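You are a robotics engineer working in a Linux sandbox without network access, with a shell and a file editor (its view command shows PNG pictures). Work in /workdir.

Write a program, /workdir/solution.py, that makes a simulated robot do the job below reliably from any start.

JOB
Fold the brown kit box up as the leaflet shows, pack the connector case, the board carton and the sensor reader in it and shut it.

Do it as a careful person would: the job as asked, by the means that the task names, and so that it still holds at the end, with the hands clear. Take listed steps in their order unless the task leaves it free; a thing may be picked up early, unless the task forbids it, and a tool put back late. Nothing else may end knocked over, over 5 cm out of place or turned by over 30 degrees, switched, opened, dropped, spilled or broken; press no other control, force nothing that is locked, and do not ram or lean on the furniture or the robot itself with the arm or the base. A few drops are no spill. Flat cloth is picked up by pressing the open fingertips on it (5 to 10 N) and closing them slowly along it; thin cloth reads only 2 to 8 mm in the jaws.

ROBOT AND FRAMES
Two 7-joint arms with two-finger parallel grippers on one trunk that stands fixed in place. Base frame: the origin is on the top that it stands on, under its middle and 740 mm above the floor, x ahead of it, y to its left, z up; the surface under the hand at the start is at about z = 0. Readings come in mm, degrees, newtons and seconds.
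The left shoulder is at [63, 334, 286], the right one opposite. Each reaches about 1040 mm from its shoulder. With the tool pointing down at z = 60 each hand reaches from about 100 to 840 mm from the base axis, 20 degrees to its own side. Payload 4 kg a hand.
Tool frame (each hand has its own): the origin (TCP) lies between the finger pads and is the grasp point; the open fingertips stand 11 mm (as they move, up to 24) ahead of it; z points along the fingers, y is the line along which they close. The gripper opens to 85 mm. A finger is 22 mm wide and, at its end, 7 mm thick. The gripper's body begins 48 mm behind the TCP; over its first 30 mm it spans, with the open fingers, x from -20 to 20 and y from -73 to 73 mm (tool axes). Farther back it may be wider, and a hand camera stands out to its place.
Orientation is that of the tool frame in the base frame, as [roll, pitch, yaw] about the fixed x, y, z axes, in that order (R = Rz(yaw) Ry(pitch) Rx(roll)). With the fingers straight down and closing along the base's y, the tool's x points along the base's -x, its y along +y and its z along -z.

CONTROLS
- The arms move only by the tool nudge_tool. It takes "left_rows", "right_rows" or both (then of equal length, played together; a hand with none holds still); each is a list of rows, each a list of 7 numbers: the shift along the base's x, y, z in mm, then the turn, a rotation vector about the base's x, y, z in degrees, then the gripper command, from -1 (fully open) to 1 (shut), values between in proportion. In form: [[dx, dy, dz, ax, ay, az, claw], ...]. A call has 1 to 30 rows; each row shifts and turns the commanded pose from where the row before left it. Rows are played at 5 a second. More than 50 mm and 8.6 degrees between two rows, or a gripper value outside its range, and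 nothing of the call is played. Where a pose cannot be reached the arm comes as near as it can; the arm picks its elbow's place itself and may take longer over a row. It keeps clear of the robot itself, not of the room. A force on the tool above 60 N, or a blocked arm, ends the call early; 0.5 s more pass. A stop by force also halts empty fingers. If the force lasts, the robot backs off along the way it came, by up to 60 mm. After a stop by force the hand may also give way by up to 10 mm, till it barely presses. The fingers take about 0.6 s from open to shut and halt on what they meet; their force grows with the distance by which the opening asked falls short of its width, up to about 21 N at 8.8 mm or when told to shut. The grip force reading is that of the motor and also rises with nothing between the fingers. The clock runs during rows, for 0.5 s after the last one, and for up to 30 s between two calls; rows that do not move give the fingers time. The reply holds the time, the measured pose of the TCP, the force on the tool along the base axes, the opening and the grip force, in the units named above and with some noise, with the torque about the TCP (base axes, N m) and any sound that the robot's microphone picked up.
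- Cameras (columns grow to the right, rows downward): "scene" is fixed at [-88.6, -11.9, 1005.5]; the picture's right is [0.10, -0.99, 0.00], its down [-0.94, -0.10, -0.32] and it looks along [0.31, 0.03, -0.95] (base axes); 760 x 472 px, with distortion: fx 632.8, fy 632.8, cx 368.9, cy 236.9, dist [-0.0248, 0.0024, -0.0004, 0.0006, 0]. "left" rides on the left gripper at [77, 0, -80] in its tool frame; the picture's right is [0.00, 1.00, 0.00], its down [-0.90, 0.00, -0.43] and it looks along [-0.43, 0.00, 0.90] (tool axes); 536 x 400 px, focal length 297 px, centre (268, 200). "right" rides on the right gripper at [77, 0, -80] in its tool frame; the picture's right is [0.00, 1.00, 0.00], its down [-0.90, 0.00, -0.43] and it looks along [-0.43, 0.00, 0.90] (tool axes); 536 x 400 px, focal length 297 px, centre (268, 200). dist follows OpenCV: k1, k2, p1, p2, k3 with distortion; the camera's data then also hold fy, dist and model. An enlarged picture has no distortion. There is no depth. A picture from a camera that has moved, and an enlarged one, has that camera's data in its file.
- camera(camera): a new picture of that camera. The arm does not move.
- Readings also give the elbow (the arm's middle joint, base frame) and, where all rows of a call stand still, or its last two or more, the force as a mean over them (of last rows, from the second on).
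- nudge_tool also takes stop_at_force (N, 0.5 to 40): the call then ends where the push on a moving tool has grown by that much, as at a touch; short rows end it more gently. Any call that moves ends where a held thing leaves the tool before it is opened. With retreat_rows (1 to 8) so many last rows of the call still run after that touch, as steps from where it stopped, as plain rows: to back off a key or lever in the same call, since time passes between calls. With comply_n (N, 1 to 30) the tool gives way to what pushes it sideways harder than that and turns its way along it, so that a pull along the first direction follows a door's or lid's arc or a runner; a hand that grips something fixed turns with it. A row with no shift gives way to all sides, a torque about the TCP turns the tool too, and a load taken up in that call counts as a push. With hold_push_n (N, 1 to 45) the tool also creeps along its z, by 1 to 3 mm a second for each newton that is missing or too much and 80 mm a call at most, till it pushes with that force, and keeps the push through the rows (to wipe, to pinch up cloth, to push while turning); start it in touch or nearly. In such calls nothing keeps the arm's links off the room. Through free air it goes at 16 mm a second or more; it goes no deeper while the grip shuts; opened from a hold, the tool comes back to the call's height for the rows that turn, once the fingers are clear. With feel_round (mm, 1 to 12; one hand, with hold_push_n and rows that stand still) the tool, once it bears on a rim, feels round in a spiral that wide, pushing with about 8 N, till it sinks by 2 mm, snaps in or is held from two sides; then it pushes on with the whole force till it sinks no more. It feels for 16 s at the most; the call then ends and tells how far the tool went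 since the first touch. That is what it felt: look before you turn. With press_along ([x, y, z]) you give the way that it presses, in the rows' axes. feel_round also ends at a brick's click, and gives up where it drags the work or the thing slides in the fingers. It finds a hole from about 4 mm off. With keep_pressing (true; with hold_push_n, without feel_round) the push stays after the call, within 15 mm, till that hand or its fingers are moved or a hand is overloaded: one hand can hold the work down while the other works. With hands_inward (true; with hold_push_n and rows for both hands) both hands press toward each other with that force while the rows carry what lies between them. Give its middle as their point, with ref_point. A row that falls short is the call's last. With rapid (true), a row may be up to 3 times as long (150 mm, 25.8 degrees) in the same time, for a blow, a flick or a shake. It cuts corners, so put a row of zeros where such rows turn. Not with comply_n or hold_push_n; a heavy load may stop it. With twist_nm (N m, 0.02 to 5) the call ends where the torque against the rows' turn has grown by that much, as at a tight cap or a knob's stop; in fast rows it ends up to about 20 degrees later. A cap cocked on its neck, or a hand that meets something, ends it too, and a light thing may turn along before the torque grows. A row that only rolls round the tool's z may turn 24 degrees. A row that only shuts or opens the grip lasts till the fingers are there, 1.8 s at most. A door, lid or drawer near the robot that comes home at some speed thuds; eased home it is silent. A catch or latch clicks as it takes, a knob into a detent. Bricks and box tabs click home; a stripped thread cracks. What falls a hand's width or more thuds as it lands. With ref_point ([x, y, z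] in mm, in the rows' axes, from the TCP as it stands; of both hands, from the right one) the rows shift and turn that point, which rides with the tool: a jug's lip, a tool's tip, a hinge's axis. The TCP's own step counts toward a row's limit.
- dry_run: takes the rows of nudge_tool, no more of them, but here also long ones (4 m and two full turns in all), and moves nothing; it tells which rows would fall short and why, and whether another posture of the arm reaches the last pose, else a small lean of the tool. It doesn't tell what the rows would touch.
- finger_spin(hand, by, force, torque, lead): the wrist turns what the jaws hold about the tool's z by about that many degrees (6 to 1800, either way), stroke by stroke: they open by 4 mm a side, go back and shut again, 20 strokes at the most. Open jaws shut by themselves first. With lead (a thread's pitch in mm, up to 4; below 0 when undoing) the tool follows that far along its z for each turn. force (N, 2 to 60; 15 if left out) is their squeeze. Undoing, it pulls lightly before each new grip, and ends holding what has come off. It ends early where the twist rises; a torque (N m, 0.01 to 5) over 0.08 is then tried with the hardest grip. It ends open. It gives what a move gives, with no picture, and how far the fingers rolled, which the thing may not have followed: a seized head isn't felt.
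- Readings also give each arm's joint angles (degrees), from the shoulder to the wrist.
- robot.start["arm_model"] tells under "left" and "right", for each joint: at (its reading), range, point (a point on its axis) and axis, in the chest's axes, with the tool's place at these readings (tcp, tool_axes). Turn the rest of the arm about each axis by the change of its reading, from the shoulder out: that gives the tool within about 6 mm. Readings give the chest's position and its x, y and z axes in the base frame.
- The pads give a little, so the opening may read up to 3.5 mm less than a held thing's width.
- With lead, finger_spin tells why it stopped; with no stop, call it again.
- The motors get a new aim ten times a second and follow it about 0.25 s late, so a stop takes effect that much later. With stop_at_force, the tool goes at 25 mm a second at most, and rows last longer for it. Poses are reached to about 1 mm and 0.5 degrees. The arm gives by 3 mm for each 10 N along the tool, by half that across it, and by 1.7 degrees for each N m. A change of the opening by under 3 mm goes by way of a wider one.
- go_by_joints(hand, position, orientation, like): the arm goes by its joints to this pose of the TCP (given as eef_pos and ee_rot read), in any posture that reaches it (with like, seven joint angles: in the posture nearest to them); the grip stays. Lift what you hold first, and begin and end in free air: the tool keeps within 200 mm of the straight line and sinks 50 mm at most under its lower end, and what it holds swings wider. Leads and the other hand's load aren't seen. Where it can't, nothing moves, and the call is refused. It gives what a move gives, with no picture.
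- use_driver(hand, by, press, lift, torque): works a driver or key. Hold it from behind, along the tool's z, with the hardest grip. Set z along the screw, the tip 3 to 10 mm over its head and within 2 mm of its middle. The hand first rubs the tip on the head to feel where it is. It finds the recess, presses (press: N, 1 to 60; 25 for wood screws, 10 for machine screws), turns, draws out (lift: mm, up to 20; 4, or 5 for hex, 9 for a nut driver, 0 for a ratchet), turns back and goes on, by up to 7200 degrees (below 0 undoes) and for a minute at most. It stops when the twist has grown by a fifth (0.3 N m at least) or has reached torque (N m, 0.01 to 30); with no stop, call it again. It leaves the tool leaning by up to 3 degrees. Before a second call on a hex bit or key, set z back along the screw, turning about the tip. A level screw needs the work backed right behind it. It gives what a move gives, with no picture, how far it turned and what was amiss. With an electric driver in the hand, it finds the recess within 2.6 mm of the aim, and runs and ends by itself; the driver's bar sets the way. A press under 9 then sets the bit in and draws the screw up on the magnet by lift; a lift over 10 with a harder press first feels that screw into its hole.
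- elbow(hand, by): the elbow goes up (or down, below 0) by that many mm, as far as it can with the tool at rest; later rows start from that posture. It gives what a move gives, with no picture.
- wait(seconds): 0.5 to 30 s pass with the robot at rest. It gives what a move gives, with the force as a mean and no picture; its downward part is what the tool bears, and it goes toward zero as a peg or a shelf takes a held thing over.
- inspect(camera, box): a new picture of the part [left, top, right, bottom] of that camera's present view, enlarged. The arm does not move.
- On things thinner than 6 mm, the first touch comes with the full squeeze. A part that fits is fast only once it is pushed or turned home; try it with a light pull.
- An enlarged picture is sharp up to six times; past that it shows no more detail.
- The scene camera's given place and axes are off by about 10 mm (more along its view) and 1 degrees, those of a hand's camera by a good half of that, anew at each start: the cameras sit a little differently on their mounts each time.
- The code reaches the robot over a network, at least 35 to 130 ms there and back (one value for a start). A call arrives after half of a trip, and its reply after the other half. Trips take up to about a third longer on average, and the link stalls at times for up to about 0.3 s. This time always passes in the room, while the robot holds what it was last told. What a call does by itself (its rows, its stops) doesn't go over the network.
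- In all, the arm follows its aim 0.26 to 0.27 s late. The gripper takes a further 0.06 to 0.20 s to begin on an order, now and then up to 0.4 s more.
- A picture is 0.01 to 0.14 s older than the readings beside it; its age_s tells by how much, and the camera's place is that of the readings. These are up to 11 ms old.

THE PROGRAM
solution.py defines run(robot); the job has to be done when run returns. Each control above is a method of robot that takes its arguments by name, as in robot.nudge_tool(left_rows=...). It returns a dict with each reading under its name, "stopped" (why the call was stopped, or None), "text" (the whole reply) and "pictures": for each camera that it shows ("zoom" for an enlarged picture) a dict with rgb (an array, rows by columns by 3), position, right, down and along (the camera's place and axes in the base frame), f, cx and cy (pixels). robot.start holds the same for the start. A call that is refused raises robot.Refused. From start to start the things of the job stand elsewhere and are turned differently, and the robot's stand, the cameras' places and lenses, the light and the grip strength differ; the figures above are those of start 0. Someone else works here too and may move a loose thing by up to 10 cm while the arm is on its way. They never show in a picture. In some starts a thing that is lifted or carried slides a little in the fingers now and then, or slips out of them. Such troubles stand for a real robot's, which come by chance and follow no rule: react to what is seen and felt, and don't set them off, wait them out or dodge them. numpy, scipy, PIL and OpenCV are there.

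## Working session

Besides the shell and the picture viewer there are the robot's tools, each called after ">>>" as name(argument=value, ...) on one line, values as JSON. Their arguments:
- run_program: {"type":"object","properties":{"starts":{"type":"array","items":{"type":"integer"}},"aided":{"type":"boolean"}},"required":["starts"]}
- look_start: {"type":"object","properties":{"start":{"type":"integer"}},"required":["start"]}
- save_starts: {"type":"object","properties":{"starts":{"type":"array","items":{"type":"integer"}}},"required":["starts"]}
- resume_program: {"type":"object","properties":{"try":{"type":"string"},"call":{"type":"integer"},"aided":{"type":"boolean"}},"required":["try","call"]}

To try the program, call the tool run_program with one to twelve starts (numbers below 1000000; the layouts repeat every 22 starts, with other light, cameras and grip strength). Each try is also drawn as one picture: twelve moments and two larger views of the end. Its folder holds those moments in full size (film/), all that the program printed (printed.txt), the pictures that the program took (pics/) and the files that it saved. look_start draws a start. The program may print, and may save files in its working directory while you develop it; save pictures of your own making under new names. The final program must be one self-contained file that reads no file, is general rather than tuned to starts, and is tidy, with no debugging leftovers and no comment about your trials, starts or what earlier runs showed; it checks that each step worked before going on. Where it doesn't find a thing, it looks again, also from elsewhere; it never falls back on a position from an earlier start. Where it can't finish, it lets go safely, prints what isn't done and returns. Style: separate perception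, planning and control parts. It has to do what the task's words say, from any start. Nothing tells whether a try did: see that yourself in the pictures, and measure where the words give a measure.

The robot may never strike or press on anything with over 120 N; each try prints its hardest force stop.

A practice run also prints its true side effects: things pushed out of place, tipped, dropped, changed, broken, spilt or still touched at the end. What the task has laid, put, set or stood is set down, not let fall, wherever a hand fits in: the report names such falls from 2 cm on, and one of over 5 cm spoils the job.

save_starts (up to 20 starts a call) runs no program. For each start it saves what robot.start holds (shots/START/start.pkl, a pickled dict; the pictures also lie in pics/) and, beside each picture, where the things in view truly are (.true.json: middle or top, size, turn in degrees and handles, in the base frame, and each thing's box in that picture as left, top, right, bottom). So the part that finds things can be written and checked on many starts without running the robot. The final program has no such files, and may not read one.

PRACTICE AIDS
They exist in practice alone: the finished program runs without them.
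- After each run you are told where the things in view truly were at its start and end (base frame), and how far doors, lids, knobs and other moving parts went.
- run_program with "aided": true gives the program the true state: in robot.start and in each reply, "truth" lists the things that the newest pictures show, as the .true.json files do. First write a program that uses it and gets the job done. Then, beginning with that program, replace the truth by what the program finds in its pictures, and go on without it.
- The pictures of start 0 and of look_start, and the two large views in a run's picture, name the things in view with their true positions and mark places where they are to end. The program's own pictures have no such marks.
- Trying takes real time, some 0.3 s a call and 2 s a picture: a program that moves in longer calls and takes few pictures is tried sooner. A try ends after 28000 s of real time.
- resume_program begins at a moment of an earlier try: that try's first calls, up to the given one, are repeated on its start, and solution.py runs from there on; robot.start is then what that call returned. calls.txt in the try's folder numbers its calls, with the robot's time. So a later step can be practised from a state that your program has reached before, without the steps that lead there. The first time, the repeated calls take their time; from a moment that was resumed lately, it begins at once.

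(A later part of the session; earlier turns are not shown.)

```bash
cd /workdir && cat fin/c_arm.py fin/d_plan.py t4.py off.py lay.py
```

```text
# --------------------------------------------------------------------------
# Planning
# --------------------------------------------------------------------------

UPPER_ARM, FOREARM, WRIST = 421.0, 314.0, 310.0
LAMP_DIRECTION, LAMP_DISTANCE, LAMP_UNDERSIDE, LAMP_LEAN = heading(-42), 425.0, 455.0, 0.18  # at its nearest
TURNING_PLACES = [(270, 140), (200, 60), (330, 230)]  # for the left hand; mirrored for the right


def spheres_at(pose):
    """The gripper as spheres (x, y, z, radius)."""
    w, tip = pose.w, finger_length(pose.w)
    spheres = [(0, 0, -58, 22), (0, 0, -95, 42), (-22, 0, -105, 36), (77, 0, -92, 24), (52, 0, -108, 24)]
    for s in (-1, 1):
        spheres += [(0, s * (w / 2 + 3), tip - 11, 12), (0, s * (w / 2 + 5), tip - 28, 12),
                    (0, s * (w / 2 + 16), -22, 17), (0, s * (33 + 0.25 * w), -43, 20),
                    (0, s * (42 + 0.1 * w), -62, 21), (0, s * 25, -72, 23)]
    spheres = np.array(spheres, float)
    return np.column_stack([pose.p + spheres[:, :3] @ pose.R.T, spheres[:, 3]])


def chain(a, b, radius, count):
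    return np.column_stack([np.linspace(a, b, count), np.full(count, float(radius))])


def gap(a, b):
    """Smallest distance between two sets of spheres."""
    distance = np.linalg.norm(a[:, None, :3] - b[None, :, :3], axis=2)
    return float((distance - a[:, 3:] - b[:, 3]).min())


class Arm:
    """Kinematics of one arm; like the controller, it follows the tool with the least joint motion."""

    def __init__(self, model, chest):
        self.q0 = np.array(model["at"], float)
        self.points = np.array(model["point"], float) + chest
        self.axes = np.array([unit(a) for a in model["axis"]])
        self.tcp = np.array(model["tcp"], float) + chest
        self.tool = np.array(model["tool_axes"], float).T
        self.limits = np.array(model["range"], float)
        self.shoulder = self.points[1]
        self.column = chain(self.points[0] * [1, 1, 0], self.shoulder, 52, 7)

    def forward(self, q):
        R, t = np.eye(3), np.zeros(3)
        points, axes = np.empty((7, 3)), np.empty((7, 3))
        for i in range(7):
            points[i], axes[i] = R @ self.points[i] + t, R @ self.axes[i]
            step = turn(axes[i] * (q[i] - self.q0[i]))
            t, R = step @ (t - points[i]) + points[i], step @ R
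        return R @ self.tcp + t, R @ self.tool, points, axes

    def follow(self, q, pose, rounds=10, mobility=1.0):
        """Joint angles at a pose near that of q, or None."""
        for _ in range(rounds):
            p, R, points, axes = self.forward(q)
            error = np.r_[pose.p - p, 300 * cv2.Rodrigues(pose.R @ R.T)[0][:, 0]]
            if np.abs(error).max() < 0.5:
                return q
            J = np.vstack([np.cross(axes, p - points).T, 300 * axes.T]) * mobility
            step = mobility * (J.T @ np.linalg.solve(J @ J.T + 25 * np.eye(6), error))
            q = q + np.degrees(step * min(1.0, 0.4 / np.abs(step).max()))
        return None

    def posture(self, pose, spare=0.0):
        """Joint angles at a pose with the elbow up, but swung clear of the lamp (by spare mm more), or None."""
        wrist = pose.p - WRIST * pose.R[:, 2] - self.shoulder
        span, side = np.linalg.norm(wrist), self.axes[0, 2]
        if not 200 < span < UPPER_ARM + FOREARM - 5:
            return None
        inner = np.degrees(np.arccos((UPPER_ARM ** 2 + span ** 2 - FOREARM ** 2) / (2 * UPPER_ARM * span)))
        q2 = np.degrees(np.arccos(wrist[2] / span)) - inner
        q4 = np.degrees(np.arccos((span ** 2 - UPPER_ARM ** 2 - FOREARM ** 2) / (2 * UPPER_ARM * FOREARM)))
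        cam, lean = cam_and_lean(pose.R)
        seed = np.array([side * azimuth(wrist), q2, 0, q4, 0, 180 - q2 - q4 + lean @ unit(wrist[:2]),
                         side * wrap(cam - azimuth(wrist))])
        q = self.follow(seed, pose, 30, np.array([1, 1, 0.6, 1, 1, 1, 2]))
        for _ in range(12):
            if q is None or self.forward(q)[2][3] @ LAMP_DIRECTION < LAMP_DISTANCE - 125 - spare:
                break
            q = self.follow(q + [0, 0, 7, 0, 0, 0, 0], pose, 30, np.array([1, 1, 0, 1, 1, 1, 2]))
        return q

    def slack(self, q):
        """Degrees left to the nearest joint limit."""
        return float(np.minimum(q - self.limits[:, 0], self.limits[:, 1] - q).min())

    def spheres(self, q, w):
        p, R, points, _ = self.forward(q)
        return np.vstack([spheres_at(Pose(p, R, w)), chain(p - 135 * R[:, 2], points[5], 47, 6),
                          chain(points[5], points[3], 52, 7), chain(points[3], points[1], 55, 8)[:-2]])

    def ease(self, point, room=285.0):
        """The least lean (base axes) that keeps the wrist that far from the shoulder with the fingertips at point."""
        away = np.asarray(point, float)[:2] - self.shoulder[:2]
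        return unit(away) * np.degrees(np.arcsin(np.clip((room - np.linalg.norm(away)) / 334, 0, 0.8)))


def between(a, b, t):
    return Pose(a.p + t * (b.p - a.p), turn(t * turn_vector(b.R @ a.R.T)) @ a.R, a.w + t * (b.w - a.w))


def subdivide(starts, ways, step, max_turn=8.0):
    """One pose a row for each hand; the hands reach their n-th waypoints together."""
    rows = {hand: [] for hand in ways}
    last = dict(starts)
    for i in range(max(len(way) for way in ways.values())):
        goal = {hand: way[min(i, len(way) - 1)] for hand, way in ways.items()}
        size = max(max(np.linalg.norm(goal[h].p - last[h].p) / step,
                       np.linalg.norm(turn_vector(goal[h].R @ last[h].R.T)) / max_turn) for h in ways)
        count = max(1, int(np.ceil(size - 1e-6)))
        for hand in ways:
            rows[hand] += [between(last[hand], goal[hand], (k + 1) / count) for k in range(count)]
        last.update(goal)
    return rows


Forecast = namedtuple("Forecast", "slack clearance q")


class Room:
    """The two arms and what they have to keep clear of."""

    def __init__(self, start):
        chest = np.array(start["chest position"], float)
        self.arms = {hand: Arm(start["arm_model"][hand], chest) for hand in HANDS}
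        self.post = np.vstack([chain([0, 0, 10], [0, 0, 70], 47, 3), chain([-10, 0, 92], [42, 0, 92], 30, 4),
                               chain([0, 0, 120], [-70, 0, 800], 26, 22)])
        self.leaflet = Frame(370, 0, 0)  # nearer than it can stand, until it is seen

    def body(self, q, widths):
        return np.vstack([self.post] + [part for hand, arm in self.arms.items()
                                        for part in (arm.column, arm.spheres(q[hand], widths[hand]))])

    def off_leaflet(self, points):
        u, v, z = self.leaflet.local(points).T
        across, up = polar(1.0, LEAFLET_LEAN)
        return np.maximum(z * up - u * across, np.abs(v) - LEAFLET_HALF_WIDTH - 10)

    def clearance(self, hand, body):
        """Distance of an arm from all that stands still."""
        above = body[:, 2] - LAMP_UNDERSIDE
        short = LAMP_DISTANCE - body[:, :3] @ LAMP_DIRECTION
        lamp = np.where(above > 0, short - LAMP_LEAN * above, np.hypot(np.maximum(short, 0), above))
        return min((np.minimum(lamp, self.off_leaflet(body[:, :3])) - body[:, 3]).min(), gap(body, self.post),
                   gap(body, self.arms[other(hand)].column), gap(body[:-13], self.arms[hand].column))

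    def forecast(self, rows, q, widths, floor=-np.inf):
        """Least joint slack and clearance along rows of poses, and the joint angles at their end."""
        q = dict(q)
        bodies = {hand: self.arms[hand].spheres(q[hand], widths[hand]) for hand in HANDS}
        slack = clearance = np.inf
        for i in range(len(next(iter(rows.values())))):
            for hand, poses in rows.items():
                arm = self.arms[hand]
                q[hand] = arm.follow(q[hand], poses[i])
                if q[hand] is None:
                    return Forecast(-np.inf, -np.inf, None)
                bodies[hand] = arm.spheres(q[hand], poses[i].w)
                slack = min(slack, arm.slack(q[hand]))
                clearance = min(clearance, self.clearance(hand, bodies[hand]))
            clearance = min(clearance, gap(bodies[LEFT], bodies[RIGHT]))
            if min(slack, clearance) < floor:
                break
        return Forecast(slack, clearance, q)


def route(room, q, starts, goals, widths, height, spare):
    """Joint moves (hand, pose, angles), one arm at a time, that take the hands to their goals with room to spare."""
    arms, stops, detours, sweeps = room.arms, {}, {}, {}
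    for hand in HANDS:
        stops[hand, "start"] = starts[hand], q[hand]
        detours[hand] = [[]]
        goal = goals.get(hand, starts[hand])
        stops[hand, "goal"] = goal, arms[hand].posture(goal, spare) if hand in goals else q[hand]
        for k, (x, y) in enumerate(TURNING_PLACES):
            place = np.array([x, y if hand == LEFT else -y, height + 50])
            for name, pose in (("out", starts[hand]), ("in", goal)):
                via = Pose(place, tool_axes(cam_and_lean(pose.R)[0], arms[hand].ease(place)), pose.w)
                stops[hand, (name, k)] = via, arms[hand].posture(via)
            detours[hand] += [[("out", k)], [("in", k)], [("out", k), ("in", k)]]

    def sweep(hand, a, b):
        if (hand, a, b) not in sweeps:
            qa, qb = stops[hand, a][1], stops[hand, b][1]
            if qa is None or qb is None or arms[hand].slack(qb) < 1 and b != "goal":
                sweeps[hand, a, b] = -np.inf, []
            else:
                count = int(np.abs((qb - qa) * [1, 1, 1, 1, 0.5, 0.7, 0.3]).max() / 4) + 2
                bodies = [arms[hand].spheres(angles, widths[hand]) for angles in np.linspace(qa, qb, count)]
                sweeps[hand, a, b] = min(min(room.clearance(hand, body),
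                                             (body[:, 2] - body[:, 3]).min() - height + 30) for body in bodies[1:]), bodies
        return sweeps[hand, a, b]

    plans = []
    for first in goals:
        second = other(first)
        for a, b in itertools.product(detours[first], detours[second] if second in goals else [[]]):
            a = [(first, name) for name in a + ["goal"]]
            b = [(second, name) for name in b + ["goal"]] if second in goals else []
            plans += [a + b] + ([a[:-1] + b + a[-1:]] if len(a) > 1 and b else [])
    best = -np.inf, None
    for plan in sorted(plans, key=len):
        at, score = {hand: "start" for hand in HANDS}, np.inf
        for hand, name in plan:
            own, bodies = sweep(hand, at[hand], name)
            score = min(score, own)
            if score > best[0]:
                still = arms[other(hand)].spheres(stops[other(hand), at[other(hand)]][1], widths[other(hand)])
                score = min([score] + [gap(body, still) for body in bodies[1:]])
            if score <= best[0]:
                break
            at[hand] = name
        else:
            best = score + 1, plan
            if score > 6:
                break
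    if best[0] < -3:
        raise Fault("no free way for the hands")
    return [(hand, *stops[hand, name]) for hand, name in best[1]]



RESTS = {LEFT: Pose(np.array([290.0, 290.0, 210.0]), tool_axes(0), FULL_OPENING),
         RIGHT: Pose(np.array([235.0, -245.0, 185.0]), tool_axes(-45), FULL_OPENING)}


def lookout(room, hand, cam, target, w):
    """A pose on the hand's own side from which its camera, turned to cam, sees the target above the fingers."""
    p, lean = target * [1, 1, 0] + [0, 115 if hand == LEFT else -115, 180], np.zeros(2)
    for _ in range(4):
        R = tool_axes(cam, lean)
        lean = lean + np.degrees(R @ unit([-0.22, 0, 1]) - unit(target - p - R @ [77, 0, -80]))[:2]
        lean *= min(1.0, 13 / np.linalg.norm(lean))
    return Pose(p, tool_axes(cam, lean), w)


WING_U, WING_V = 102.6, 160.0
Carry = namedtuple("Carry", "frames grips")  # grips: the camera side and the added lean of each hand


def clamp(room, frame, grips, clear, height):
    """Both hands with their shut fingers that far from the wings' edges, never leaning out over the card."""
    poses = {}
    for hand, s in ((LEFT, -1), (RIGHT, 1)):
        cam, extra = grips[hand]
        point = (s * (WING_U + PAD_HALF_WIDTH + clear), WING_V, height)
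        lean = room.arms[hand].ease(frame.world(point)) @ frame.axes[:2, :2]
        poses[hand] = frame.tip(point, cam, (s * np.clip(s * lean[0], -8, 2), np.clip(lean[1] + extra, -20, 20)))
    return poses


def carry_frames(room, start, goal):
    """The blank's way, drawn back wherever it would meet the leaflet."""
    frames = []
    for t in np.linspace(0, 1, 13)[1:]:
        frame = start.toward(goal, t)
        over = room.leaflet.local(frame.world(BLANK_CORNERS))[:, 0].max() + 8
        frames.append(Frame(*(frame.centre - max(over, 0) * room.leaflet.axes[:, 0])[:2], frame.yaw))
    return frames


def plan_carry(room, start, goal):
    """How to slide the blank between both hands."""
    frames, best = carry_frames(room, start, goal), (-3.0, None)
    for extra, left, right in itertools.product((0, 12, -12), (0, 180), (0, 180)):
        grips = {LEFT: (left, 0), RIGHT: (right, extra)}
        first = clamp(room, start, grips, 8, 50)
        q = {hand: room.arms[hand].posture(first[hand]) for hand in HANDS}
        if any(angles is None for angles in q.values()):
            continue
        way = [clamp(room, start, grips, 8, 0)] + [clamp(room, frame, grips, 0, 0) for frame in frames]
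        rows = subdivide(first, {hand: [poses[hand] for poses in way] for hand in HANDS}, 39.0)
        slack, clearance, _ = room.forecast(rows, q, dict.fromkeys(HANDS, 0.0), best[0])
        if min(3 * slack, clearance) > best[0]:
            best = min(3 * slack, clearance), grips
        if best[0] > 12:
            break
    if best[1] is None:
        raise Fault("no way to slide the blank")
    return Carry(frames, best[1])


def elbow_room(frames, point):
    """How far a point on the bench is from the blank in any of these places."""
    return min(-cv2.pointPolygonTest(np.float32(panel.outline), tuple(frame.local(point)[:2].tolist()), True)
               for frame in frames for panel in PANELS.values())


def item_spheres(name, frame, z=0.0):
    width, length = np.array(ITEMS[name]) / 2 - 6
    points = [(u, v, z + 9.5) for u in np.linspace(-width, width, 4) for v in np.linspace(-length, length, 7)]
    return np.column_stack([frame.world(points), np.full(len(points), 8.0)])


def box_spheres(frame, angles):
    points = Shape(frame, angles).points[::2]
    return np.column_stack([points, np.zeros(len(points))])


GRIP_HEIGHT, OVER_WALL = 4.0, 50.0  # of the fingertips over an item's underside; of that over the bench
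PARKING = [(305, 295), (305, 390), (220, 300), (220, 395), (265, -300), (320, -290), (205, -300), (270, -385)]
Grip = namedtuple("Grip", "hand cam pitch width")  # cam in the item's axes; pitch leans the wrist to the camera side
Stage = namedtuple("Stage", "frame z pitch")


def holding(grip, stage, w):
    """The hand's pose with the item at that stage."""
    return stage.frame.tip((0, 0, stage.z + GRIP_HEIGHT), grip.cam, stage.pitch * heading(grip.cam)[:2], grip.width)._replace(w=w)


def ways_across(grip, start, goal, box):
    """Ways for an item, the lower ones first; from behind the raised lid they lead round its far edge."""
    def stages(*places):
        return [Stage(frame, z, grip.pitch) for frame, z in places]
    ways = [stages((start, z), (goal, z)) for z in (10.0, 26.0, OVER_WALL)]
    for u, pitch in ((124, 0), (122, -8), (132, 0)):
        beside = [Stage(Frame(*box.world((u, v, 0))[:2], box.yaw - grip.cam), OVER_WALL, pitch) for v in (230, 30)]
        ways.append(stages((start, OVER_WALL)) + beside + stages((goal, OVER_WALL)))
    return ways + [stages((start, 150.0), (goal, 150.0))]


def plan_move(room, name, start, goals, cams, box, things):
    """A grip and the stages that take an item from start to one of the goals (frame, floor), or None."""
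    options = []
    for hand, cam, pitch, (k, (goal, floor)) in itertools.product(
            HANDS, cams, (0, 9, -9, 18, -18, 27, -27, 36, -36), enumerate(goals)):
        grip = Grip(hand, cam, pitch, ITEMS[name][0 if cam % 180 else 1])
        across = (start.centre[1] > 0) != (hand == LEFT)
        for end in (goal, Frame(*goal.centre[:2], goal.yaw + 180)):
            cost = abs(pitch) + abs(wrap(end.yaw - start.yaw)) / 10 + 40 * across + np.linalg.norm(end.centre - start.centre) / 12
            options.append((cost, grip, end, floor))
    resting = {hand: room.arms[hand].posture(RESTS[hand]) for hand in HANDS}
    postures = {}

    def reachable(grip, stage):
        """Joint angles for the hand over that stage, if it can also go down to it."""
        key = grip, *stage.frame.centre, stage.frame.yaw
        if key not in postures:
            pose = holding(grip, stage, min(grip.width + 16, FULL_OPENING))
            q = room.arms[grip.hand].posture(raised(pose, 70))
            fine = q is not None and passes(grip, q, raised(pose, 70), [pose])
            postures[key] = q if fine else None
        return postures[key]

    def passes(grip, q, first, poses):
        rows = subdivide({grip.hand: first}, {grip.hand: poses}, 35.0)
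        slack, clearance, _ = room.forecast(rows, {**resting, grip.hand: q}, dict.fromkeys(HANDS, FULL_OPENING), 2)
        return slack > 2 and clearance > 2

    def unhindered(grip, stages):
        for a, b in zip(stages, stages[1:]):
            for t in np.linspace(0, 1, int(a.frame.apart(b.frame, 70) / 12) + 2):
                stage = Stage(a.frame.toward(b.frame, t), a.z + t * (b.z - a.z), a.pitch + t * (b.pitch - a.pitch))
                item = item_spheres(name, stage.frame, stage.z)
                if (gap(np.vstack([item, spheres_at(holding(grip, stage, grip.width))]), things) < 5
                        or room.off_leaflet(item[:, :3]).min() < 12 or gap(item, room.post) < 8):
                    return False
        return True

    for _, grip, goal, floor in sorted(options, key=lambda option: option[0]):
        first, last = Stage(start, 0.0, grip.pitch), Stage(goal, floor, grip.pitch)
        open_hand = holding(grip, first, min(grip.width + 16, FULL_OPENING))
        q = reachable(grip, first) if gap(spheres_at(open_hand), things[things[:, 2] > 6]) > -3 else None
        if q is None or reachable(grip, last) is None:
            continue
        for way in ways_across(grip, start, goal, box):
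            if unhindered(grip, way) and passes(grip, q, raised(open_hand, 70),
                                                [holding(grip, stage, grip.width) for stage in way + [last]]):
                return grip, way + [last]
    return None
from off import *
FOLD=Frame(232,-30,0); LIDP=Frame(240,-75,0)
OPEN=dict(FLAT,**{'far side':89,'near side':89,'far back ear':83,'near back ear':83,'far front ear':89,'near front ear':89,'front wall':89,'wall top':88,'inner wall':92,'back wall':42,'lid':3,'far wing':87,'near wing':87,'flap':52})
SLOT={'connector case':(-42,(90,-90)),'board carton':(34,(90,-90)),'sensor reader':(-8,(0,180))}
def fr(t): return Frame(*t['centre'][:2],t['yaw'])
for n in map(int,sys.argv[1:]):
    T=things(n); t=T['box leaflet']; ROOM.leaflet=Frame(*(np.array(t['centre'])-96.5*heading(t['yaw']+90))[:2],t['yaw']+90)
    b=fr(T['brown kit box']); t0=time.time(); s='%d '%n
    try: c=plan_carry(ROOM,b,FOLD); s+=str(list(c.grips.values()))
    except Fault: s+='NOCARRY'
    frames=carry_frames(ROOM,b,FOLD); items={k:fr(T[k]) for k in ITEMS}
    def free(p): return min(elbow_room(frames,p)-8,elbow_room([FOLD,LIDP],p)-45, elbow_room([b],p)+10)
    for k in ITEMS:
        if min(free(p) for p in item_spheres(k,items[k])[::3,:3])>8: continue
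        goals=[(Frame(x,y,90),0.0) for x,y in PARKING if free(np.array([x,y,0.]))>38 and all(np.linalg.norm(items[o].centre[:2]-(x,y))>84 for o in ITEMS if o!=k)]
        th=np.vstack([box_spheres(b,FLAT)]+[item_spheres(o,items[o]) for o in ITEMS if o!=k])
        r=plan_move(ROOM,k,items[k],goals,(0,90,180,-90),b,th)
        if r is None: s+=' | PARK %s FAIL(%d)'%(k[:4],len(goals)); continue
        g,w=r; items[k]=w[-1].frame; s+=' | park %s %s%d p%d z%d>%s'%(k[:4],g.hand[0],g.cam,g.pitch,w[0].z,items[k].centre[:2].astype(int))
    for k in ITEMS:
        u,cams=SLOT[k]; th=np.vstack([box_spheres(LIDP,OPEN)]+[item_spheres(o,items[o]) for o in ITEMS if o!=k]); goal=Frame(*LIDP.world((u,3,0))[:2],0)
        r=plan_move(ROOM,k,items[k],[(goal,3.0)],cams,LIDP,th); items[k]=goal
        if r is None: s+=' | PACK %s FAIL'%k[:4]; continue
        g,w=r; s+=' | %s %s%d p%d z%d n%d'%(k[:4],g.hand[0],wrap(g.cam+w[-1].frame.yaw),g.pitch,w[0].z,len(w))
    print(s,'%.0fs'%(time.time()-t0),flush=True)
"""offline helpers"""
import pickle,glob,json,time,sys,os,numpy as np,cv2
np.set_printoptions(precision=1,suppress=True,linewidth=200)
G={}; exec(compile(''.join(open('/workdir/fin/'+f).read() for f in sorted(os.listdir('/workdir/fin')) if f[0] in 'abcd' and f.endswith('.py')),'fin','exec'),G); globals().update({k:v for k,v in G.items() if not k.startswith('__')})
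from lay import things
st=pickle.load(open('/workdir/shots/6/start.pkl','rb'))
ROOM=Room(st); ARMS=ROOM.arms
def view(f):
    s=pickle.load(open(f,'rb')); body=np.vstack([ARMS[h].spheres(s['q'][h],s['pose'][h][2]) for h in HANDS]+[ARMS[h].column for h in HANDS]+[ROOM.post])
    v=View(s['cam'],s['pic'],body); v.s=s; return v
FLAT={n:0.0 for n in PANELS}
def draw(v,shape,scale=2):
    im=cv2.resize(np.clip(v.rgb[...,::-1],0,255).astype(np.uint8),None,fx=scale,fy=scale,interpolation=cv2.INTER_CUBIC)
    i,p,n=shape.silhouette(v)
    for a in p: cv2.circle(im,tuple(np.int32(a*scale*16-8).tolist()),16,(0,0,255),-1,shift=4)
    return im
import json,numpy as np,cv2
def things(n):
    T={}
    for c in('scene','left','right'):
        for t in json.load(open(f'/workdir/shots/{n}/pics/000_{c}.true.json'))['things']: T[t['name']]=t
    return T
half=[(0,-141.5),(70,-138.5),(73,-103),(76.5,-56),(79.5,-102),(103,-102),(114,-78),(115.5,-53),(115.5,53),(114,78),(103,98),(79.5,98),(76.5,57),(72,100),(95,115),(102,133),(102,181),(72,192),(66,199),(55,228.5),(0,228.5)]
OUT=np.array(half+[(-u,v) for u,v in half[::-1]])
def rot(a): a=np.radians(a); return np.array([[np.cos(a),-np.sin(a)],[np.sin(a),np.cos(a)]])
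def P(p): p=np.atleast_2d(p); return np.round(np.c_[(560-p[:,1]),(560-p[:,0])]*0.33).astype(np.int32)
if __name__=='__main__':
  tiles=[]
  for n in range(22):
    T=things(n); im=np.full((235,370,3),255,np.uint8)
    b=T['brown kit box']; cv2.fillPoly(im,[P(OUT@rot(b['yaw']).T+b['centre'][:2])],(120,170,210))
    cv2.polylines(im,[P(OUT+(232,-30))],True,(150,150,150))
    s=''
    for name,col,sz in(('connector case',(255,0,0),None),('board carton',(0,160,0),None),('sensor reader',(0,0,220),None)):
        if name not in T: s+=' no '+name; continue
        t=T[name]; a,c=np.array(t['size'][:2])/2
        cv2.fillPoly(im,[P(np.array([(a,c),(a,-c),(-a,-c),(-a,c)])@rot(t['yaw']).T+t['centre'][:2])],col); s+=' | %s %s y%d'%(name[:4],np.round(t['centre'][:2]).astype(int),t['yaw'])
    t=T['box leaflet']; aw=rot(t['yaw']+90)[:,0]; f=np.array(t['centre'][:2])-96.5*aw; e=np.array([-aw[1],aw[0]])
    cv2.polylines(im,[P([f-215*e,f+215*e])],False,(0,0,0),2)
    for c,r in(((0,0),45),((63,334),50),((63,-334),50)): cv2.circle(im,tuple(map(int,P(c)[0])),int(r*.33),(90,90,90),-1)
    cv2.putText(im,str(n),(4,16),0,.55,(0,0,0),1); cv2.rectangle(im,(0,0),(369,234),(0,0,0))
    tiles.append(im); print(n,np.round(b['centre'][:2]),b['yaw'],s,[k for k in T if 'brown' not in k and k not in('connector case','board carton','sensor reader','box leaflet')])
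  tiles+=[tiles[0]*0]*2
  cv2.imwrite('v/a.png',np.vstack([np.hstack(tiles[i:i+4]) for i in range(0,24,4)]))
  print(T['connector case'],T['board carton'],T['sensor reader'],T['box leaflet'])
```

```bash
cd /workdir && cat dev/c_rig.py dev/d_steps.py dev/d2_lid.py
```

```text
# --------------------------------------------------------------------------
# Control
# --------------------------------------------------------------------------

def between(a, b, t):
    return Pose(a.p + t * (b.p - a.p), turn(t * turn_vector(b.R @ a.R.T)) @ a.R, a.w + t * (b.w - a.w))


def subdivide(starts, ways, step, max_turn=8.0):
    """One pose a row for each hand; the hands reach their n-th waypoints together."""
    rows = {hand: [] for hand in ways}
    last = dict(starts)
    for i in range(max(len(way) for way in ways.values())):
        goal = {hand: way[min(i, len(way) - 1)] for hand, way in ways.items()}
        size = max(max(np.linalg.norm(goal[h].p - last[h].p) / step,
                       np.linalg.norm(turn_vector(goal[h].R @ last[h].R.T)) / max_turn) for h in ways)
        count = max(1, int(np.ceil(size - 1e-6)))
        for hand in ways:
            rows[hand] += [between(last[hand], goal[hand], (k + 1) / count) for k in range(count)]
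        last.update(goal)
    return rows


Forecast = namedtuple("Forecast", "slack clearance q")


class Rig:
    """Moves the hands along waypoints and keeps track of what they were last told."""

    def __init__(self, robot):
        self.robot, self.reply = robot, robot.start
        chest = np.array(robot.start["chest position"], float)
        self.arms = {hand: Arm(self.arm_model(hand), chest) for hand in HANDS}
        self.room = Room()
        self.aim = {hand: self.measured(hand) for hand in HANDS}
        self.sag = {hand: np.zeros(3) for hand in HANDS}  # from the controller's aim to ours

    def arm_model(self, hand):
        return self.robot.start["arm_model"][hand]

    def measured(self, hand):
        R = Rotation.from_euler("xyz", self.reply[hand + "_ee_rot"], degrees=True).as_matrix()
        width = float(np.clip(self.reply[hand + "_width"], 0, FULL_OPENING))
        return Pose(np.array(self.reply[hand + "_eef_pos"], float), R, width)

    def force(self, hand):
        return np.array(self.reply[hand + "_ft_force"], float)

    def joints(self):
        return {hand: np.array(self.reply[hand + "_joint angles"], float) for hand in HANDS}

    def call(self, name, **arguments):
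        reply = getattr(self.robot, name)(**arguments)
        if "left_eef_pos" in reply:
            self.reply = reply
        return reply

    def trim(self, *hands):
        """Count the next rows from where the hands truly are, which makes up for the arms' sag."""
        for hand in hands:
            self.sag[hand] = self.sag[hand] + self.measured(hand).p - self.aim[hand].p
            self.aim[hand] = self.measured(hand)._replace(w=self.aim[hand].w)

    def restart(self):
        """After a stop the controller aims at where the hands are."""
        for hand in HANDS:
            pose = self.measured(hand)
            self.aim[hand] = Pose(pose.p + self.sag[hand], pose.R, self.aim[hand].w)

    def forecast(self, rows, q=None, widths=None):
        """Least joint slack and clearance along rows of poses, and the joint angles at their end."""
        q = dict(q or self.joints())
        widths = widths or {hand: self.aim[hand].w for hand in HANDS}
        bodies = {hand: self.arms[hand].spheres(q[hand], widths[hand]) for hand in HANDS}
        slack = clearance = np.inf
        for i in range(len(next(iter(rows.values())))):
            for hand, poses in rows.items():
                arm = self.arms[hand]
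                q[hand] = arm.follow(q[hand], poses[i])
                if q[hand] is None:
                    return Forecast(-np.inf, -np.inf, None)
                bodies[hand] = arm.spheres(q[hand], poses[i].w)
                slack = min(slack, arm.slack(q[hand]))
                clearance = min(clearance, own_clearance(self.arms, self.room, hand, bodies[hand]))
            clearance = min(clearance, gap(bodies["left"], bodies["right"]))
        return Forecast(slack, clearance, q)

    def go(self, ways, step=39.0, settle=0, **options):
        """Play waypoints (a pose or a list of them for each hand), step mm a row."""
        ways = {hand: [way] if isinstance(way, Pose) else list(way) for hand, way in ways.items()}
        rows = subdivide({hand: self.aim[hand] for hand in ways}, ways, step)
        self.play({hand: poses + poses[-1:] * settle for hand, poses in rows.items()}, **options)

    def play(self, rows, carrying=False, **options):
        """Card that brushes both fingers counts as a held thing, so its leaving only matters when carrying."""
        while rows:
            steps = {}
            for hand, poses in rows.items():
                poses = [self.aim[hand]] + poses[:30]
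                steps[hand + "_rows"] = [
                    [*map(float, b.p - a.p), *map(float, turn_vector(b.R @ a.R.T)),
                     float(np.clip(1 - 2 * b.w / FULL_OPENING, -1, 1))] for a, b in zip(poses, poses[1:])]
            reply = self.call("nudge_tool", **steps, **options)
            self.aim.update({hand: poses[:30][-1] for hand, poses in rows.items()})
            done = 30
            if reply["stopped"] or "out of reach" in reply["text"]:
                self.restart()
                if carrying or "left the tool" not in (reply["stopped"] or ""):
                    raise Fault(reply["stopped"] or "a pose was out of reach")
                done = int(re.search(r"row (\d+)", reply["stopped"]).group(1)) - 1
                first = subdivide(self.aim, {hand: [poses[done]] for hand, poses in rows.items()}, 20.0)
                rows = {hand: first[hand] + poses[done + 1:] for hand, poses in rows.items()}
            else:
                rows = {hand: poses[done:] for hand, poses in rows.items() if poses[done:]}

    def press(self, hand, force):
        """Press down with a hand and keep that up until it moves again."""
        still = [[0.0] * 6 + [float(1 - 2 * self.aim[hand].w / FULL_OPENING)]] * 5
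        self.call("nudge_tool", **{hand + "_rows": still}, hold_push_n=force, press_along=[0, 0, -1], keep_pressing=True)

    def swing(self, hand, pose, q):
        """Move one arm by its joints."""
        self.call("go_by_joints", hand=hand, position=[float(a) for a in pose.p], like=[float(a) for a in q],
                  orientation=[float(a) for a in Rotation.from_matrix(pose.R).as_euler("xyz", degrees=True)])
        self.aim[hand], self.sag[hand] = pose._replace(w=self.aim[hand].w), np.zeros(3)
        if self.reply["stopped"]:
            self.restart()
            raise Fault(self.reply["stopped"])

    def fly(self, goals, height=70.0, spare=0.0):
        """Take the hands through free air, with the fingertips at least at that height, to the goals."""
        def aloft(pose):
            return raised(pose, max(0.0, height + 24 - pose.p[2]))
        above = {hand: aloft(goal) for hand, goal in goals.items()}
        postures = {hand: self.arms[hand].posture(pose, spare) for hand, pose in above.items()}
        if any(q is None for q in postures.values()):
            raise Fault("a pose is out of reach")
        rows = subdivide(self.aim, {hand: [aloft(self.aim[hand]), above[hand], goals[hand]] for hand in goals}, 39.0)
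        slack, clearance, q = self.forecast(rows)
        if slack > 2 and clearance > 5 and all(np.abs(q[h] - postures[h])[[0, 2]].max() < 10 for h in goals):
            return self.play(rows)
        if any(self.aim[hand].p[2] < height + 22 for hand in goals):
            self.go({hand: aloft(self.aim[hand]) for hand in goals})
        widths = {hand: max(self.aim[hand].w, goals.get(hand, self.aim[hand]).w) for hand in HANDS}
        for hand, pose, q in route(self.arms, self.room, self.joints(), self.aim, above, widths, height, spare):
            self.swing(hand, pose, q)
        self.go(goals)


BASE_U, BASE_V, SIDE_V = 76.5, 56.6, 53.3
CARD, CREASE_Z = 3.0, 1.5


def polar(radius, degrees):
    return radius * np.cos(np.radians(degrees)), radius * np.sin(np.radians(degrees))


class Work:
    def __init__(self, rig, mirror):
        self.rig, self.mirror = rig, mirror
        self.front, self.lid = ("right", "left") if mirror > 0 else ("left", "right")

    def locate(self):
        self.box = self.rig.frame(self.mirror)
        return self.box

    def clamp_carry(self, goal):
        rig, box = self.rig, self.locate()
        grips = {self.front: (1, 0, (0, 0)), self.lid: (-1, 0, (0, -14))}

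        def poses(frame, reach, height):
            found = {}
            for hand, (s, cam, _) in grips.items():
                point = (s * (102 + PAD_HALF_WIDTH + reach), 157, height)
                lean = rig.arms[hand].ease(frame.world(point)) @ frame.axes[:2, :2]
                found[hand] = frame.tip(point, cam, (s * min(s * lean[0], 2), lean[1]))
            return found
        rig.room.lamp = 500; rig.fly(poses(box, 8, 40), 110); rig.room.lamp = LAMP_DISTANCE
        rig.go(poses(box, 8, 8))
        rig.go(poses(box, 8, 0.5), 3, 1); rig.show('down', *HANDS, f=box)
        rig.go(poses(box, -4, 0.5), 3, 1); rig.show('clamp', *HANDS, f=box)
        path = []
        foot, away = rig.room.leaflet
        for t in np.linspace(0, 1, 11)[1:]:
            frame = Frame(box.centre + t * (goal.centre - box.centre), box.v_azimuth + t * wrap(goal.v_azimuth - box.v_azimuth), self.mirror)
            over = ((frame.world([[55, 228.5, 0], [-55, 228.5, 0], [125, 170, 0], [-125, 170, 0]]) - foot) @ away).max() + 10
            path.append(poses(Frame(frame.centre - max(over, 0) * away, frame.v_azimuth, self.mirror), -4, 1.0))
        rig.go({hand: [p[hand] for p in path] for hand in HANDS}, 15, 1); rig.show('carried', *HANDS, f=goal)
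        rig.go(poses(goal, 6, 1.0), 4)
        rig.go(poses(goal, 8, 50))

    def hold_pose(self, at, cam, lean, height):
        return self.box.tip((*at, height), cam, lean)

    def press(self, hand, force):
        missing = force - self.rig.force(hand)[2]
        if missing > 4 and REAL:
            self.rig.go({hand: raised(self.rig.aim[hand], -min(missing / 2.2, 6))}, 4)

    def lift_off(self, *hands, by=45):
        rig = self.rig
        rig.go({hand: [raised(rig.aim[hand], 9), raised(rig.aim[hand], by)] for hand in hands}, 20)

    def raise_edge(self, hand, finger, length, preload, sink, to=60):
        first = [finger(polar(length, a)[0] - preload, 1 - sink + polar(0.9 * length, a)[1]) for a in range(5, 30, 5)]
        top = polar(0.9 * length, 25)[1]
        self.rig.go({hand: first + [finger(length + 2, top - 6), finger(length + 3, 0.5 - sink / 2)]}, 6); self.rig.show('first', hand, f=self.box)
        start = polar(length, 8)[1] + sink / 2
        self.rig.go({hand: [finger(polar(length, a)[0] - preload * np.interp(a, (8, 60), (0.95, 0.2)), polar(length, a)[1] - start)
                            for a in [8, 13, *range(20, to + 1, 8)]]}, 6)

    def fold(self, folder, out, crease, length, cam, lean, along, hold, preload, sink, along2=None, lift_to=60, relax=0.05):
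        """Lift a flat panel by its edge and bend it over; out: azimuth from crease to edge."""
        rig, box, holder = self.rig, self.locate(), other(folder)
        n, e = heading(out), heading(out + 90)

        def finger(reach, height, along=along):
            return box.tip(n * (crease + reach + PAD_HALF_WIDTH) + e * along + UP * height, cam, lean)
        rig.fly({holder: self.hold_pose(*hold, 50), folder: finger(length + 7, 50)})
        rig.go({holder: self.hold_pose(*hold, 9), folder: finger(length + 7, 6)}, 20)
        rig.trim(*HANDS)
        rig.go({holder: self.hold_pose(*hold, -10), folder: finger(length + 7, -min(sink, 2))}, 5, 1); rig.show('down', holder, folder, f=box)
        self.press(holder, 28)
        rig.go({folder: finger(length - preload, -sink)}, 4, 1); rig.show('edge', holder, folder, f=box)
        if REAL and -rig.force(folder) @ box.axes @ n > -preload * 0.6: raise Fault('no edge')
        self.raise_edge(folder, finger, length, preload, sink); rig.show('lifted', folder, f=box)
        if REAL and -rig.force(folder) @ box.axes @ n > -0.8: raise Fault('slipped')
        radius = 0.76 * length
        along2 = along if along2 is None else along2

        def over(a):
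            reach, height = polar(radius, a)
            return finger(reach + CREASE_Z * np.sin(np.radians(a)), height + CREASE_Z * (1 - np.cos(np.radians(a))),
                          np.interp(a, (60, 100), (along, along2)))
        return finger, over

    def bend(self, folder, over, angle, dwell, back_to=65):
        rig = self.rig
        rig.go({folder: [over(a) for a in np.linspace(70, angle, 7)]}, 6); rig.show('over', folder, f=self.box)
        target = rig.aim[folder].p[2]
        for _ in range(3):
            high = rig.measured(folder).p[2] - target
            if high < 1 or rig.force(folder)[2] > 35: break
            rig.go({folder: raised(rig.aim[folder], -min(1.3 * high, 7))}, 4); rig.show('over', folder, f=self.box)
        rig.go({folder: [rig.aim[folder]] * dwell + [over(a) for a in np.linspace(angle, back_to, 6)[1:]]}, 12)
        self.lift_off(*HANDS); rig.show('rest')

    def side(self, s):
        rig = self.rig; rig.tag = 'side%d' % s
        if s > 0:
            _, over = self.fold(self.front, 0, BASE_U, 39, 180, (2, 0), -20, ((-40, 20), 180, (-6, 12)), 9.5, 3, along2=-40)
        else:
            _, over = self.fold(self.front, 180, BASE_U, 39, 0, (0, 0), 32, ((40, 10), 0, (14, 12)), 6.5, 1, along2=42)
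        self.bend(self.front, over, 164, 5)

    def ear(self, hand, s, t, cam, bias, hold, angle=155):
        rig, box, holder = self.rig, self.locate(), other(hand); rig.tag = 'ear%d%d' % (s, t)
        R = tool_axes(cam)

        def finger(a, height=5.0, off=0.0):
            along = np.array([-s * np.sin(np.radians(a)), t * np.cos(np.radians(a)), 0])
            normal = np.array([s * np.cos(np.radians(a)), t * np.sin(np.radians(a)), 0])
            support = PAD_HALF_WIDTH * abs(normal @ R[:, 0]) + PAD_THICKNESS * abs(normal @ R[:, 1])
            lean = np.interp(a, (-10, 15), (0, 7)) * normal[:2] + bias * along[:2]
            return box.tip(np.array([s * 78, t * SIDE_V, height]) + np.interp(a, (0, 90), (35, 31)) * along + (CREASE_Z + support + off) * normal, cam, lean)
        if hold:
            rig.fly({holder: self.hold_pose(*hold, 50), hand: finger(-35, 55, 9)}, 58)
            rig.go({holder: self.hold_pose(*hold, 9), hand: finger(-35, 20, 9)})
            rig.go({holder: self.hold_pose(*hold, -7), hand: finger(-35, 5, 9)}, 5)
        else:
            rig.fly({hand: finger(-35, 55, 9)}, 58)
            rig.go({hand: finger(-35, 5, 9)}, 25)
        rig.trim(hand)
        rig.go({hand: [finger(a) for a in np.linspace(-35, 70, 9)]}, 9); rig.show('ear', hand, f=box)
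        rig.go({hand: [finger(a) for a in np.linspace(70, angle, 8)[1:]]}, 8, 3, stop_at_force=15); rig.show('ear', hand, f=box)
        rig.go({hand: [finger(angle - 25), finger(95), finger(65), finger(65, 58)]}, 18); rig.show('rest')

    def ears(self):
        self.ear(self.front, 1, -1, -45, 0, ((0, 120), 135, (8, 8)))
        self.lift_off(self.lid)
        self.ear(self.lid, -1, -1, -135, 0, ((50, -120), -45, (15, 0)))
        self.ear(self.lid, -1, 1, -25, -8, None)
        self.ear(self.lid, 1, 1, 45, 0, None)

    def stand(self, hand, s, cam):
        rig, box = self.rig, self.box; rig.tag = 'stand'

        def finger(u, height):
            return box.tip((s * u, 25, height), cam, (0, 0))
        rig.fly({hand: finger(104, 58)}, 58)
        rig.go({hand: [finger(104, 33), finger(97, 33)]}, 20); rig.trim(hand)
        rig.go({hand: finger(77 + 12.4, 33)}, 4); rig.show('stand', hand, f=box)
        rig.go({hand: [finger(100, 33), finger(100, 58)]}, 20); rig.show('rest')

    def front_wall(self):
        rig, box, hand, holder = self.rig, self.locate(), self.front, self.lid
        rig.tag = 'front'
        hold = ((-3, 20), 90, (10, 31))

        def finger(a, off, z=0.0):
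            reach, height = polar(68, a)
            return box.tip((71.2 + PAD_HALF_WIDTH + off, -BASE_V - reach, height + z), 0)
        if rig.force(holder)[2] < 15:
            rig.fly({holder: self.hold_pose(*hold, 50), hand: finger(0, 8, 50)}, spare=50)
            rig.go({holder: self.hold_pose(*hold, 9), hand: finger(0, 8, 6)}, 20, 1)
            rig.trim(*HANDS)
        else:
            rig.go({hand: [raised(rig.aim[hand], 20), finger(0, 8, 20), finger(0, 8, 6)]}, 30, 1); rig.trim(hand)
        rig.go({holder: self.hold_pose(*hold, -10), hand: finger(0, 6, -1)}, 5, 1); rig.show('down', holder, hand, f=box)
        rig.press(holder, 28)
        rig.go({hand: finger(0, -5, -1)}, 4, 1); rig.show('edge', hand, f=box)
        rig.go({hand: [finger(a, -5, -1) for a in range(5, 45, 5)]}, 8); rig.show('first', hand, f=box)
        rig.go({hand: [finger(a, -5, -1) for a in range(50, 90, 10)]}, 8); rig.show('second', hand, f=box)
        rig.go({hand: [finger(70, -4), finger(60, 10)]}, 15); rig.show('set', hand, f=box)

    def roll(self):
        rig, box, hand, holder = self.rig, self.locate(), self.front, self.lid
        rig.tag = 'roll'

        def tip(v, z, w=42.0):
            """v: the inner pad's face"""
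            point = box.world((0, v - w / 2, z))
            return box.tip((0, v, z), 0, (float(np.interp(v, (-130, -60), (16, 6))), 0), w, (0, 1))

        def wall(a):
            reach, height = polar(68, a)
            return tip(-BASE_V - reach - 8, height)

        def roof(a, radius=32.0):
            reach, height = polar(radius, a)
            return tip(-BASE_V + reach - 8 * np.sin(np.radians(a)), 41 + height + 1.5)

        def inner(a):
            reach, height = polar(26, a)
            v = -BASE_V + 7 + reach - 1.5 * np.sin(np.radians(a))
            return tip(v, 41 + height + 1.5 * np.cos(np.radians(a)), v + BASE_V + 1.5 + np.interp(a, (-90, -58, -40, 0), (0, 2, 6, 7)))
        rig.go({hand: [raised(rig.aim[hand], 20), tip(-BASE_V - 88, 80), tip(-BASE_V - 88, 28)]}, 25); rig.trim(hand)
        rig.go({hand: [wall(a) for a in (30, 45, 60, 75, 90)]}, 10); rig.show('wall', holder, hand, f=box)
        rig.go({hand: [roof(a, 33) for a in range(75, -1, -15)]}, 6); rig.show('roof', hand, f=box)
        rig.go({hand: [tip(-24.5, 30, 39), tip(-24.5, 7, 39)]}, 5, 1); rig.show('down', hand, f=box)
        rig.go({hand: [box.tip((0, -59 + max(w, 11) / 2, 7), 0, (6, 0), w) for w in (32, 26, 21, 16, 11, 6, 0)]}, 4, 2); rig.show('squeeze', hand, f=box)
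        for z in (4, 1, -2, -5):
            rig.go({hand: box.tip((0, -53.5, z), 0, (6, 0), 0)}, 3, 1); rig.show('seat %d' % z, hand, f=box)
        rig.go({hand: box.tip((0, -53.5, 3), 0, (6, 0), 0)}, 3, 1); rig.show('seat', hand, f=box)
        rig.go({hand: box.tip((0, -53.5, 4), 0, (6, 0), 26)}, 5, 3); rig.show('open', hand, f=box)
        self.lift_off(*HANDS, by=70); rig.show('rest')
        rig.call('wait', seconds=5); rig.pic('left'); rig.show('later')

Flap = namedtuple("Flap", "out crease length hinge")  # azimuth from crease to edge, crease's place, sizes


class Lid(Work):
    def along(self, hand, direction):
        return float(self.box.local(self.rig.measured(hand).p) @ direction)

    def crease(self, folder, flap, along, cam, lean, hold, angle, dwell=3):
        """Lift a flat panel by its edge and bend it over."""
        rig, box, holder = self.rig, self.locate(), other(folder)
        n, e, length = heading(flap.out), heading(flap.out + 90), flap.length
        shift = 0.0

        def finger(reach, height):
            return box.tip(n * (flap.crease + shift + reach + PAD_HALF_WIDTH) + e * along + UP * height, cam, lean)
        rig.fly({holder: self.hold_pose(*hold, 50), folder: finger(length + 7, 50)})
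        rig.go({holder: self.hold_pose(*hold, 9), folder: finger(length + 7, 6)}, 20, 1)
        rig.trim(*HANDS)
        rig.go({holder: self.hold_pose(*hold, -10), folder: finger(length + 7, -1)}, 5, 1); rig.show('down', holder, folder, f=box)
        rig.press(holder, 30)
        push, reach, sink = 4.0 * flap.hinge / length, length - 4, 1.5
        for _ in range(4):
            rig.go({folder: finger(reach, -sink)}, 4, 1); rig.show('edge', holder, folder, f=box)
            missing = push - rig.force(folder) @ box.axes @ n
            if missing < 1.5 or not REAL: break
            reach -= np.clip(missing / 1.8, 1, 4)
            sink += max(0.0, rig.measured(folder).p[2] - finger(reach, 0).p[2])
        preload = (rig.measured(folder).p - rig.aim[folder].p) @ box.axes @ n
        shift = reach + preload - length + 0.5
        if not REAL: shift, preload = 0, 6
        print('shift %.1f preload %.1f sink %.1f' % (shift, preload, sink))
        self.raise_edge(folder, finger, length, preload, sink); rig.show('lifted', folder, f=box)
        if REAL and -rig.force(folder) @ box.axes @ n > -0.8: raise Fault('slipped')

        def over(a):
            radius = length * np.interp(a, (125, 160), (0.76, 1.2))
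            return finger(polar(radius, a)[0] + CREASE_Z * np.sin(np.radians(a)),
                          polar(min(radius, length), a)[1] + CREASE_Z * (1 - np.cos(np.radians(a))))
        self.bend(folder, over, angle, dwell)

    def lid_flaps(self, far=True, flap=True):
        if far: self.rig.tag = 'farwing'; self.crease(self.lid, Flap(0, 72, 30, 92), 160, 180, (0, 8), ((-45, 115), 0, (-8, -8)), 166)
        if flap: self.rig.tag = 'flap'; self.crease(self.lid, Flap(90, 198.7, 29.8, 132), -20, 90, (8, 0), ((-30, 110), -45, (0, -10)), 112)
        self.rig.tag = 'nearwing'; self.crease(self.lid, Flap(180, 72, 30, 92), -160, 180, (0, -8), ((45, 140), -45, (15, 0)), 166)

    def drag(self, goal):
        rig, box, hand = self.rig, self.locate(), self.front
        self.lift_off(self.lid, by=60)
        rig.go({hand: goal.tip((0, -53.5, 4), 0, (6, 0), 0)}, 12, 1); rig.show('dragged', hand)
        rig.go({hand: goal.tip((0, -53.5, 4), 0, (6, 0), 26)}, 5, 2)
        self.lift_off(hand, by=60)

    def pusher(self, total, radius=68.0):
        lean = np.interp(total, (30, 90), (8, 0)), np.interp(total, (30, 120, 170), (0, 8, 12))
        if total <= 90:
            reach, height = polar(143.6, total)
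            slant = np.interp(total, (70, 90), (1, 0)) * (103 - radius) * np.tan(np.radians(lean[1]))
            v, z = BASE_V + reach + 1.5 - slant, max(height - (103 - radius), 12)
        else:
            reach, height = polar(radius, total)
            v, z = BASE_V + reach + 1.5 * np.sin(np.radians(total)), 40.5 + height - 1.5 * np.cos(np.radians(total))
        return self.box.tip((0, v + PAD_HALF_WIDTH, z - 3.0 * np.interp(total, (90, 180), (1, 1))), 90, lean)

    def back_wall(self):
        rig, box, hand, holder = self.rig, self.locate(), self.lid, self.front
        rig.tag = 'back'
        hold = ((0, 0), -90, (13, -24))
        hinge = np.array([0, BASE_V, CREASE_Z])

        def pinch(angle, w, height=9.0):
            pose = tip_pose((72, 158, height), tool_axes(90, (0, 27)), w)
            R = turn([angle, 0, 0])
            return box.place(Pose(hinge + R @ (pose.p - hinge), R @ pose.R, w))
        rig.fly({holder: self.hold_pose(*hold, 55), hand: pinch(0, 26, 55)})
        rig.go({holder: self.hold_pose(*hold, 9), hand: pinch(0, 26)}, 20, 1); rig.trim(*HANDS)
        rig.go({holder: self.hold_pose(*hold, -6), hand: pinch(0, 26)}, 5)
        rig.press(holder, 20)
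        rig.go({hand: pinch(0, 0)}, 5, 1); rig.show('pinch', holder, hand, f=box)
        rig.go({hand: [pinch(a, 0) for a in range(6, 48, 6)]}, 12); rig.show('raised', holder, hand, f=box)
        rig.go({hand: [pinch(30, 0), pinch(18, 0), pinch(18, 26), pinch(18, 26, 50)]}, 20); rig.show('free', hand, f=box)
        self.back_up()

    def back_up(self):
        rig, box, hand, holder = self.rig, self.locate(), self.lid, self.front
        behind = box.tip((0, 234, 95), 90, (8, 0))
        rig.go({hand: [behind, raised(behind, -83)]}); rig.trim(hand)
        rig.go({hand: [self.pusher(a) for a in range(12, 103, 10)]}, 12, 2); rig.show('up', holder, hand, f=box)
        rig.go({hand: [self.pusher(a) for a in range(90, 30, -10)] + [box.tip((0, 222, 45), 90, (8, 0))]}, 25); rig.show('rest', hand, f=box)
        self.lift_off(holder, by=60); rig.show('rest')

    def corner(self, v, z, cam, across, tilt, w, toward, side=0):
        """Pose whose fingertip corner farthest toward (v, z) lies at v, z; side picks the finger on that side in v."""
        R = turn([-tilt, 0, 0]) @ tool_axes(cam, (across, 0))
        ys = [s * y for s in (-1, 1) if side * s * R[1, 1] >= 0 for y in (w / 2, w / 2 + PAD_THICKNESS)]
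        corners = np.array([(x, y, finger_length(w)) for x in (-PAD_HALF_WIDTH, PAD_HALF_WIDTH) for y in ys]) @ R.T
        best = corners[np.argmax(corners[:, 1:] @ toward)]
        return self.box.place(Pose(np.array([-corners[:, 0].mean(), v - best[1], z - best[2]]), R, w))

    def shut(self):
        rig, box, hand, holder = self.rig, self.locate(), self.lid, self.front
        rig.tag = 'shut'
        W = 62.0

        def edge(v, z, tilt=-20):
            return self.corner(v, z, -90, 13, tilt, 0, (1, -1))

        def behind(a):
            if a <= 60:
                v, z = polar(143.6, a)
                return self.corner(BASE_V + v - 10, z - 22, 0, 16, 38, W, (-1, 0), -1)
            v, z = polar(np.interp(a, (60, 90), (118, 94)), a)
            return self.corner(BASE_V + v + 1.5, z + 1.5, 0, 14, 40, W, (-1, 0), -1)

        def on_lid(a, off=0.0):
            v, z = polar(55, 90 + a)
            out, rise = polar(1.5 + off, a)
            return self.corner(BASE_V + v + out, 40.5 + z + rise, 0, 12, 42, W, (-out, -rise), -1)

        def fork(a, off=0.0):
            """rear pad's edge behind the back wall, front pad's edge on the lid"""
            tilt = np.interp(a, (52, 90), (42, 14))
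            R = turn([-tilt, 0, 0]) @ tool_axes(0, (12, 0))
            v = 59.0 - W * np.cos(np.radians(tilt))
            z = 40.5 + (BASE_V - v) / np.tan(np.radians(a)) + (1.5 + off) / np.sin(np.radians(a))
            return self.corner(v, z, 0, 12, tilt, W, (0.3, -1), -1)
        rig.fly({holder: edge(-45, 68), hand: behind(28)})
        rig.go({holder: edge(-45, 53), hand: behind(28)}, 20, 1); rig.trim(*HANDS)
        rig.go({holder: edge(-45, 39)}, 5); rig.show('hold', holder, f=box)
        rig.press(holder, 25)
        rig.go({hand: [behind(a) for a in range(30, 91, 10)]}, 12); rig.show('90', holder, hand, f=box)
        rig.go({hand: [on_lid(a) for a in (10, 20, 30, 40, 46)] + [fork(52)]}, 8, 1); rig.show('52', holder, hand, f=box)
        if rig.force(hand)[2] > 6: raise Fault('jam')
        rig.go({holder: raised(rig.aim[holder], 14)}, 5); rig.show('let go', hand, f=box)
        rig.go({holder: [edge(-64, 60), edge(-64, 113), edge(-43, 113), edge(-43, 104)]}, 20, 1); rig.trim(holder); rig.show('over', holder, hand, f=box)
        for a, z, tilt in ((53, 97, -20), (56, 86, -20), (60, 76, -20), (65, 66, -18), (71, 55, -15), (77, 45, -12)):
            rig.go({holder: edge(-43, z, tilt), hand: fork(a, 0.5)}, 4); rig.show('%d' % a, holder, hand, f=box)
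            if a in (65, 77): rig.pic('right')
        rig.go({hand: fork(80)}, 3); rig.show('80', holder, hand, f=box)
        rig.go({holder: edge(-53, 46, -12)}, 3); rig.show('away', holder, hand, f=box)
        rig.go({hand: fork(87)}, 3, 1); rig.show('87', holder, hand, f=box)
        rig.go({holder: [edge(-53, 65, -12), edge(-36, 65, -25)]}, 15)
        for z in (52, 46, 41):
            rig.go({holder: edge(-36, z, -25)}, 5, 1); rig.show('press', holder, f=box)
        self.lift_off(hand, by=50); rig.show('off', holder, f=box)
        self.lift_off(holder, by=50); rig.show('off', holder, f=box)
        rig.call('wait', seconds=10); rig.pic('right'); rig.show('later')
```

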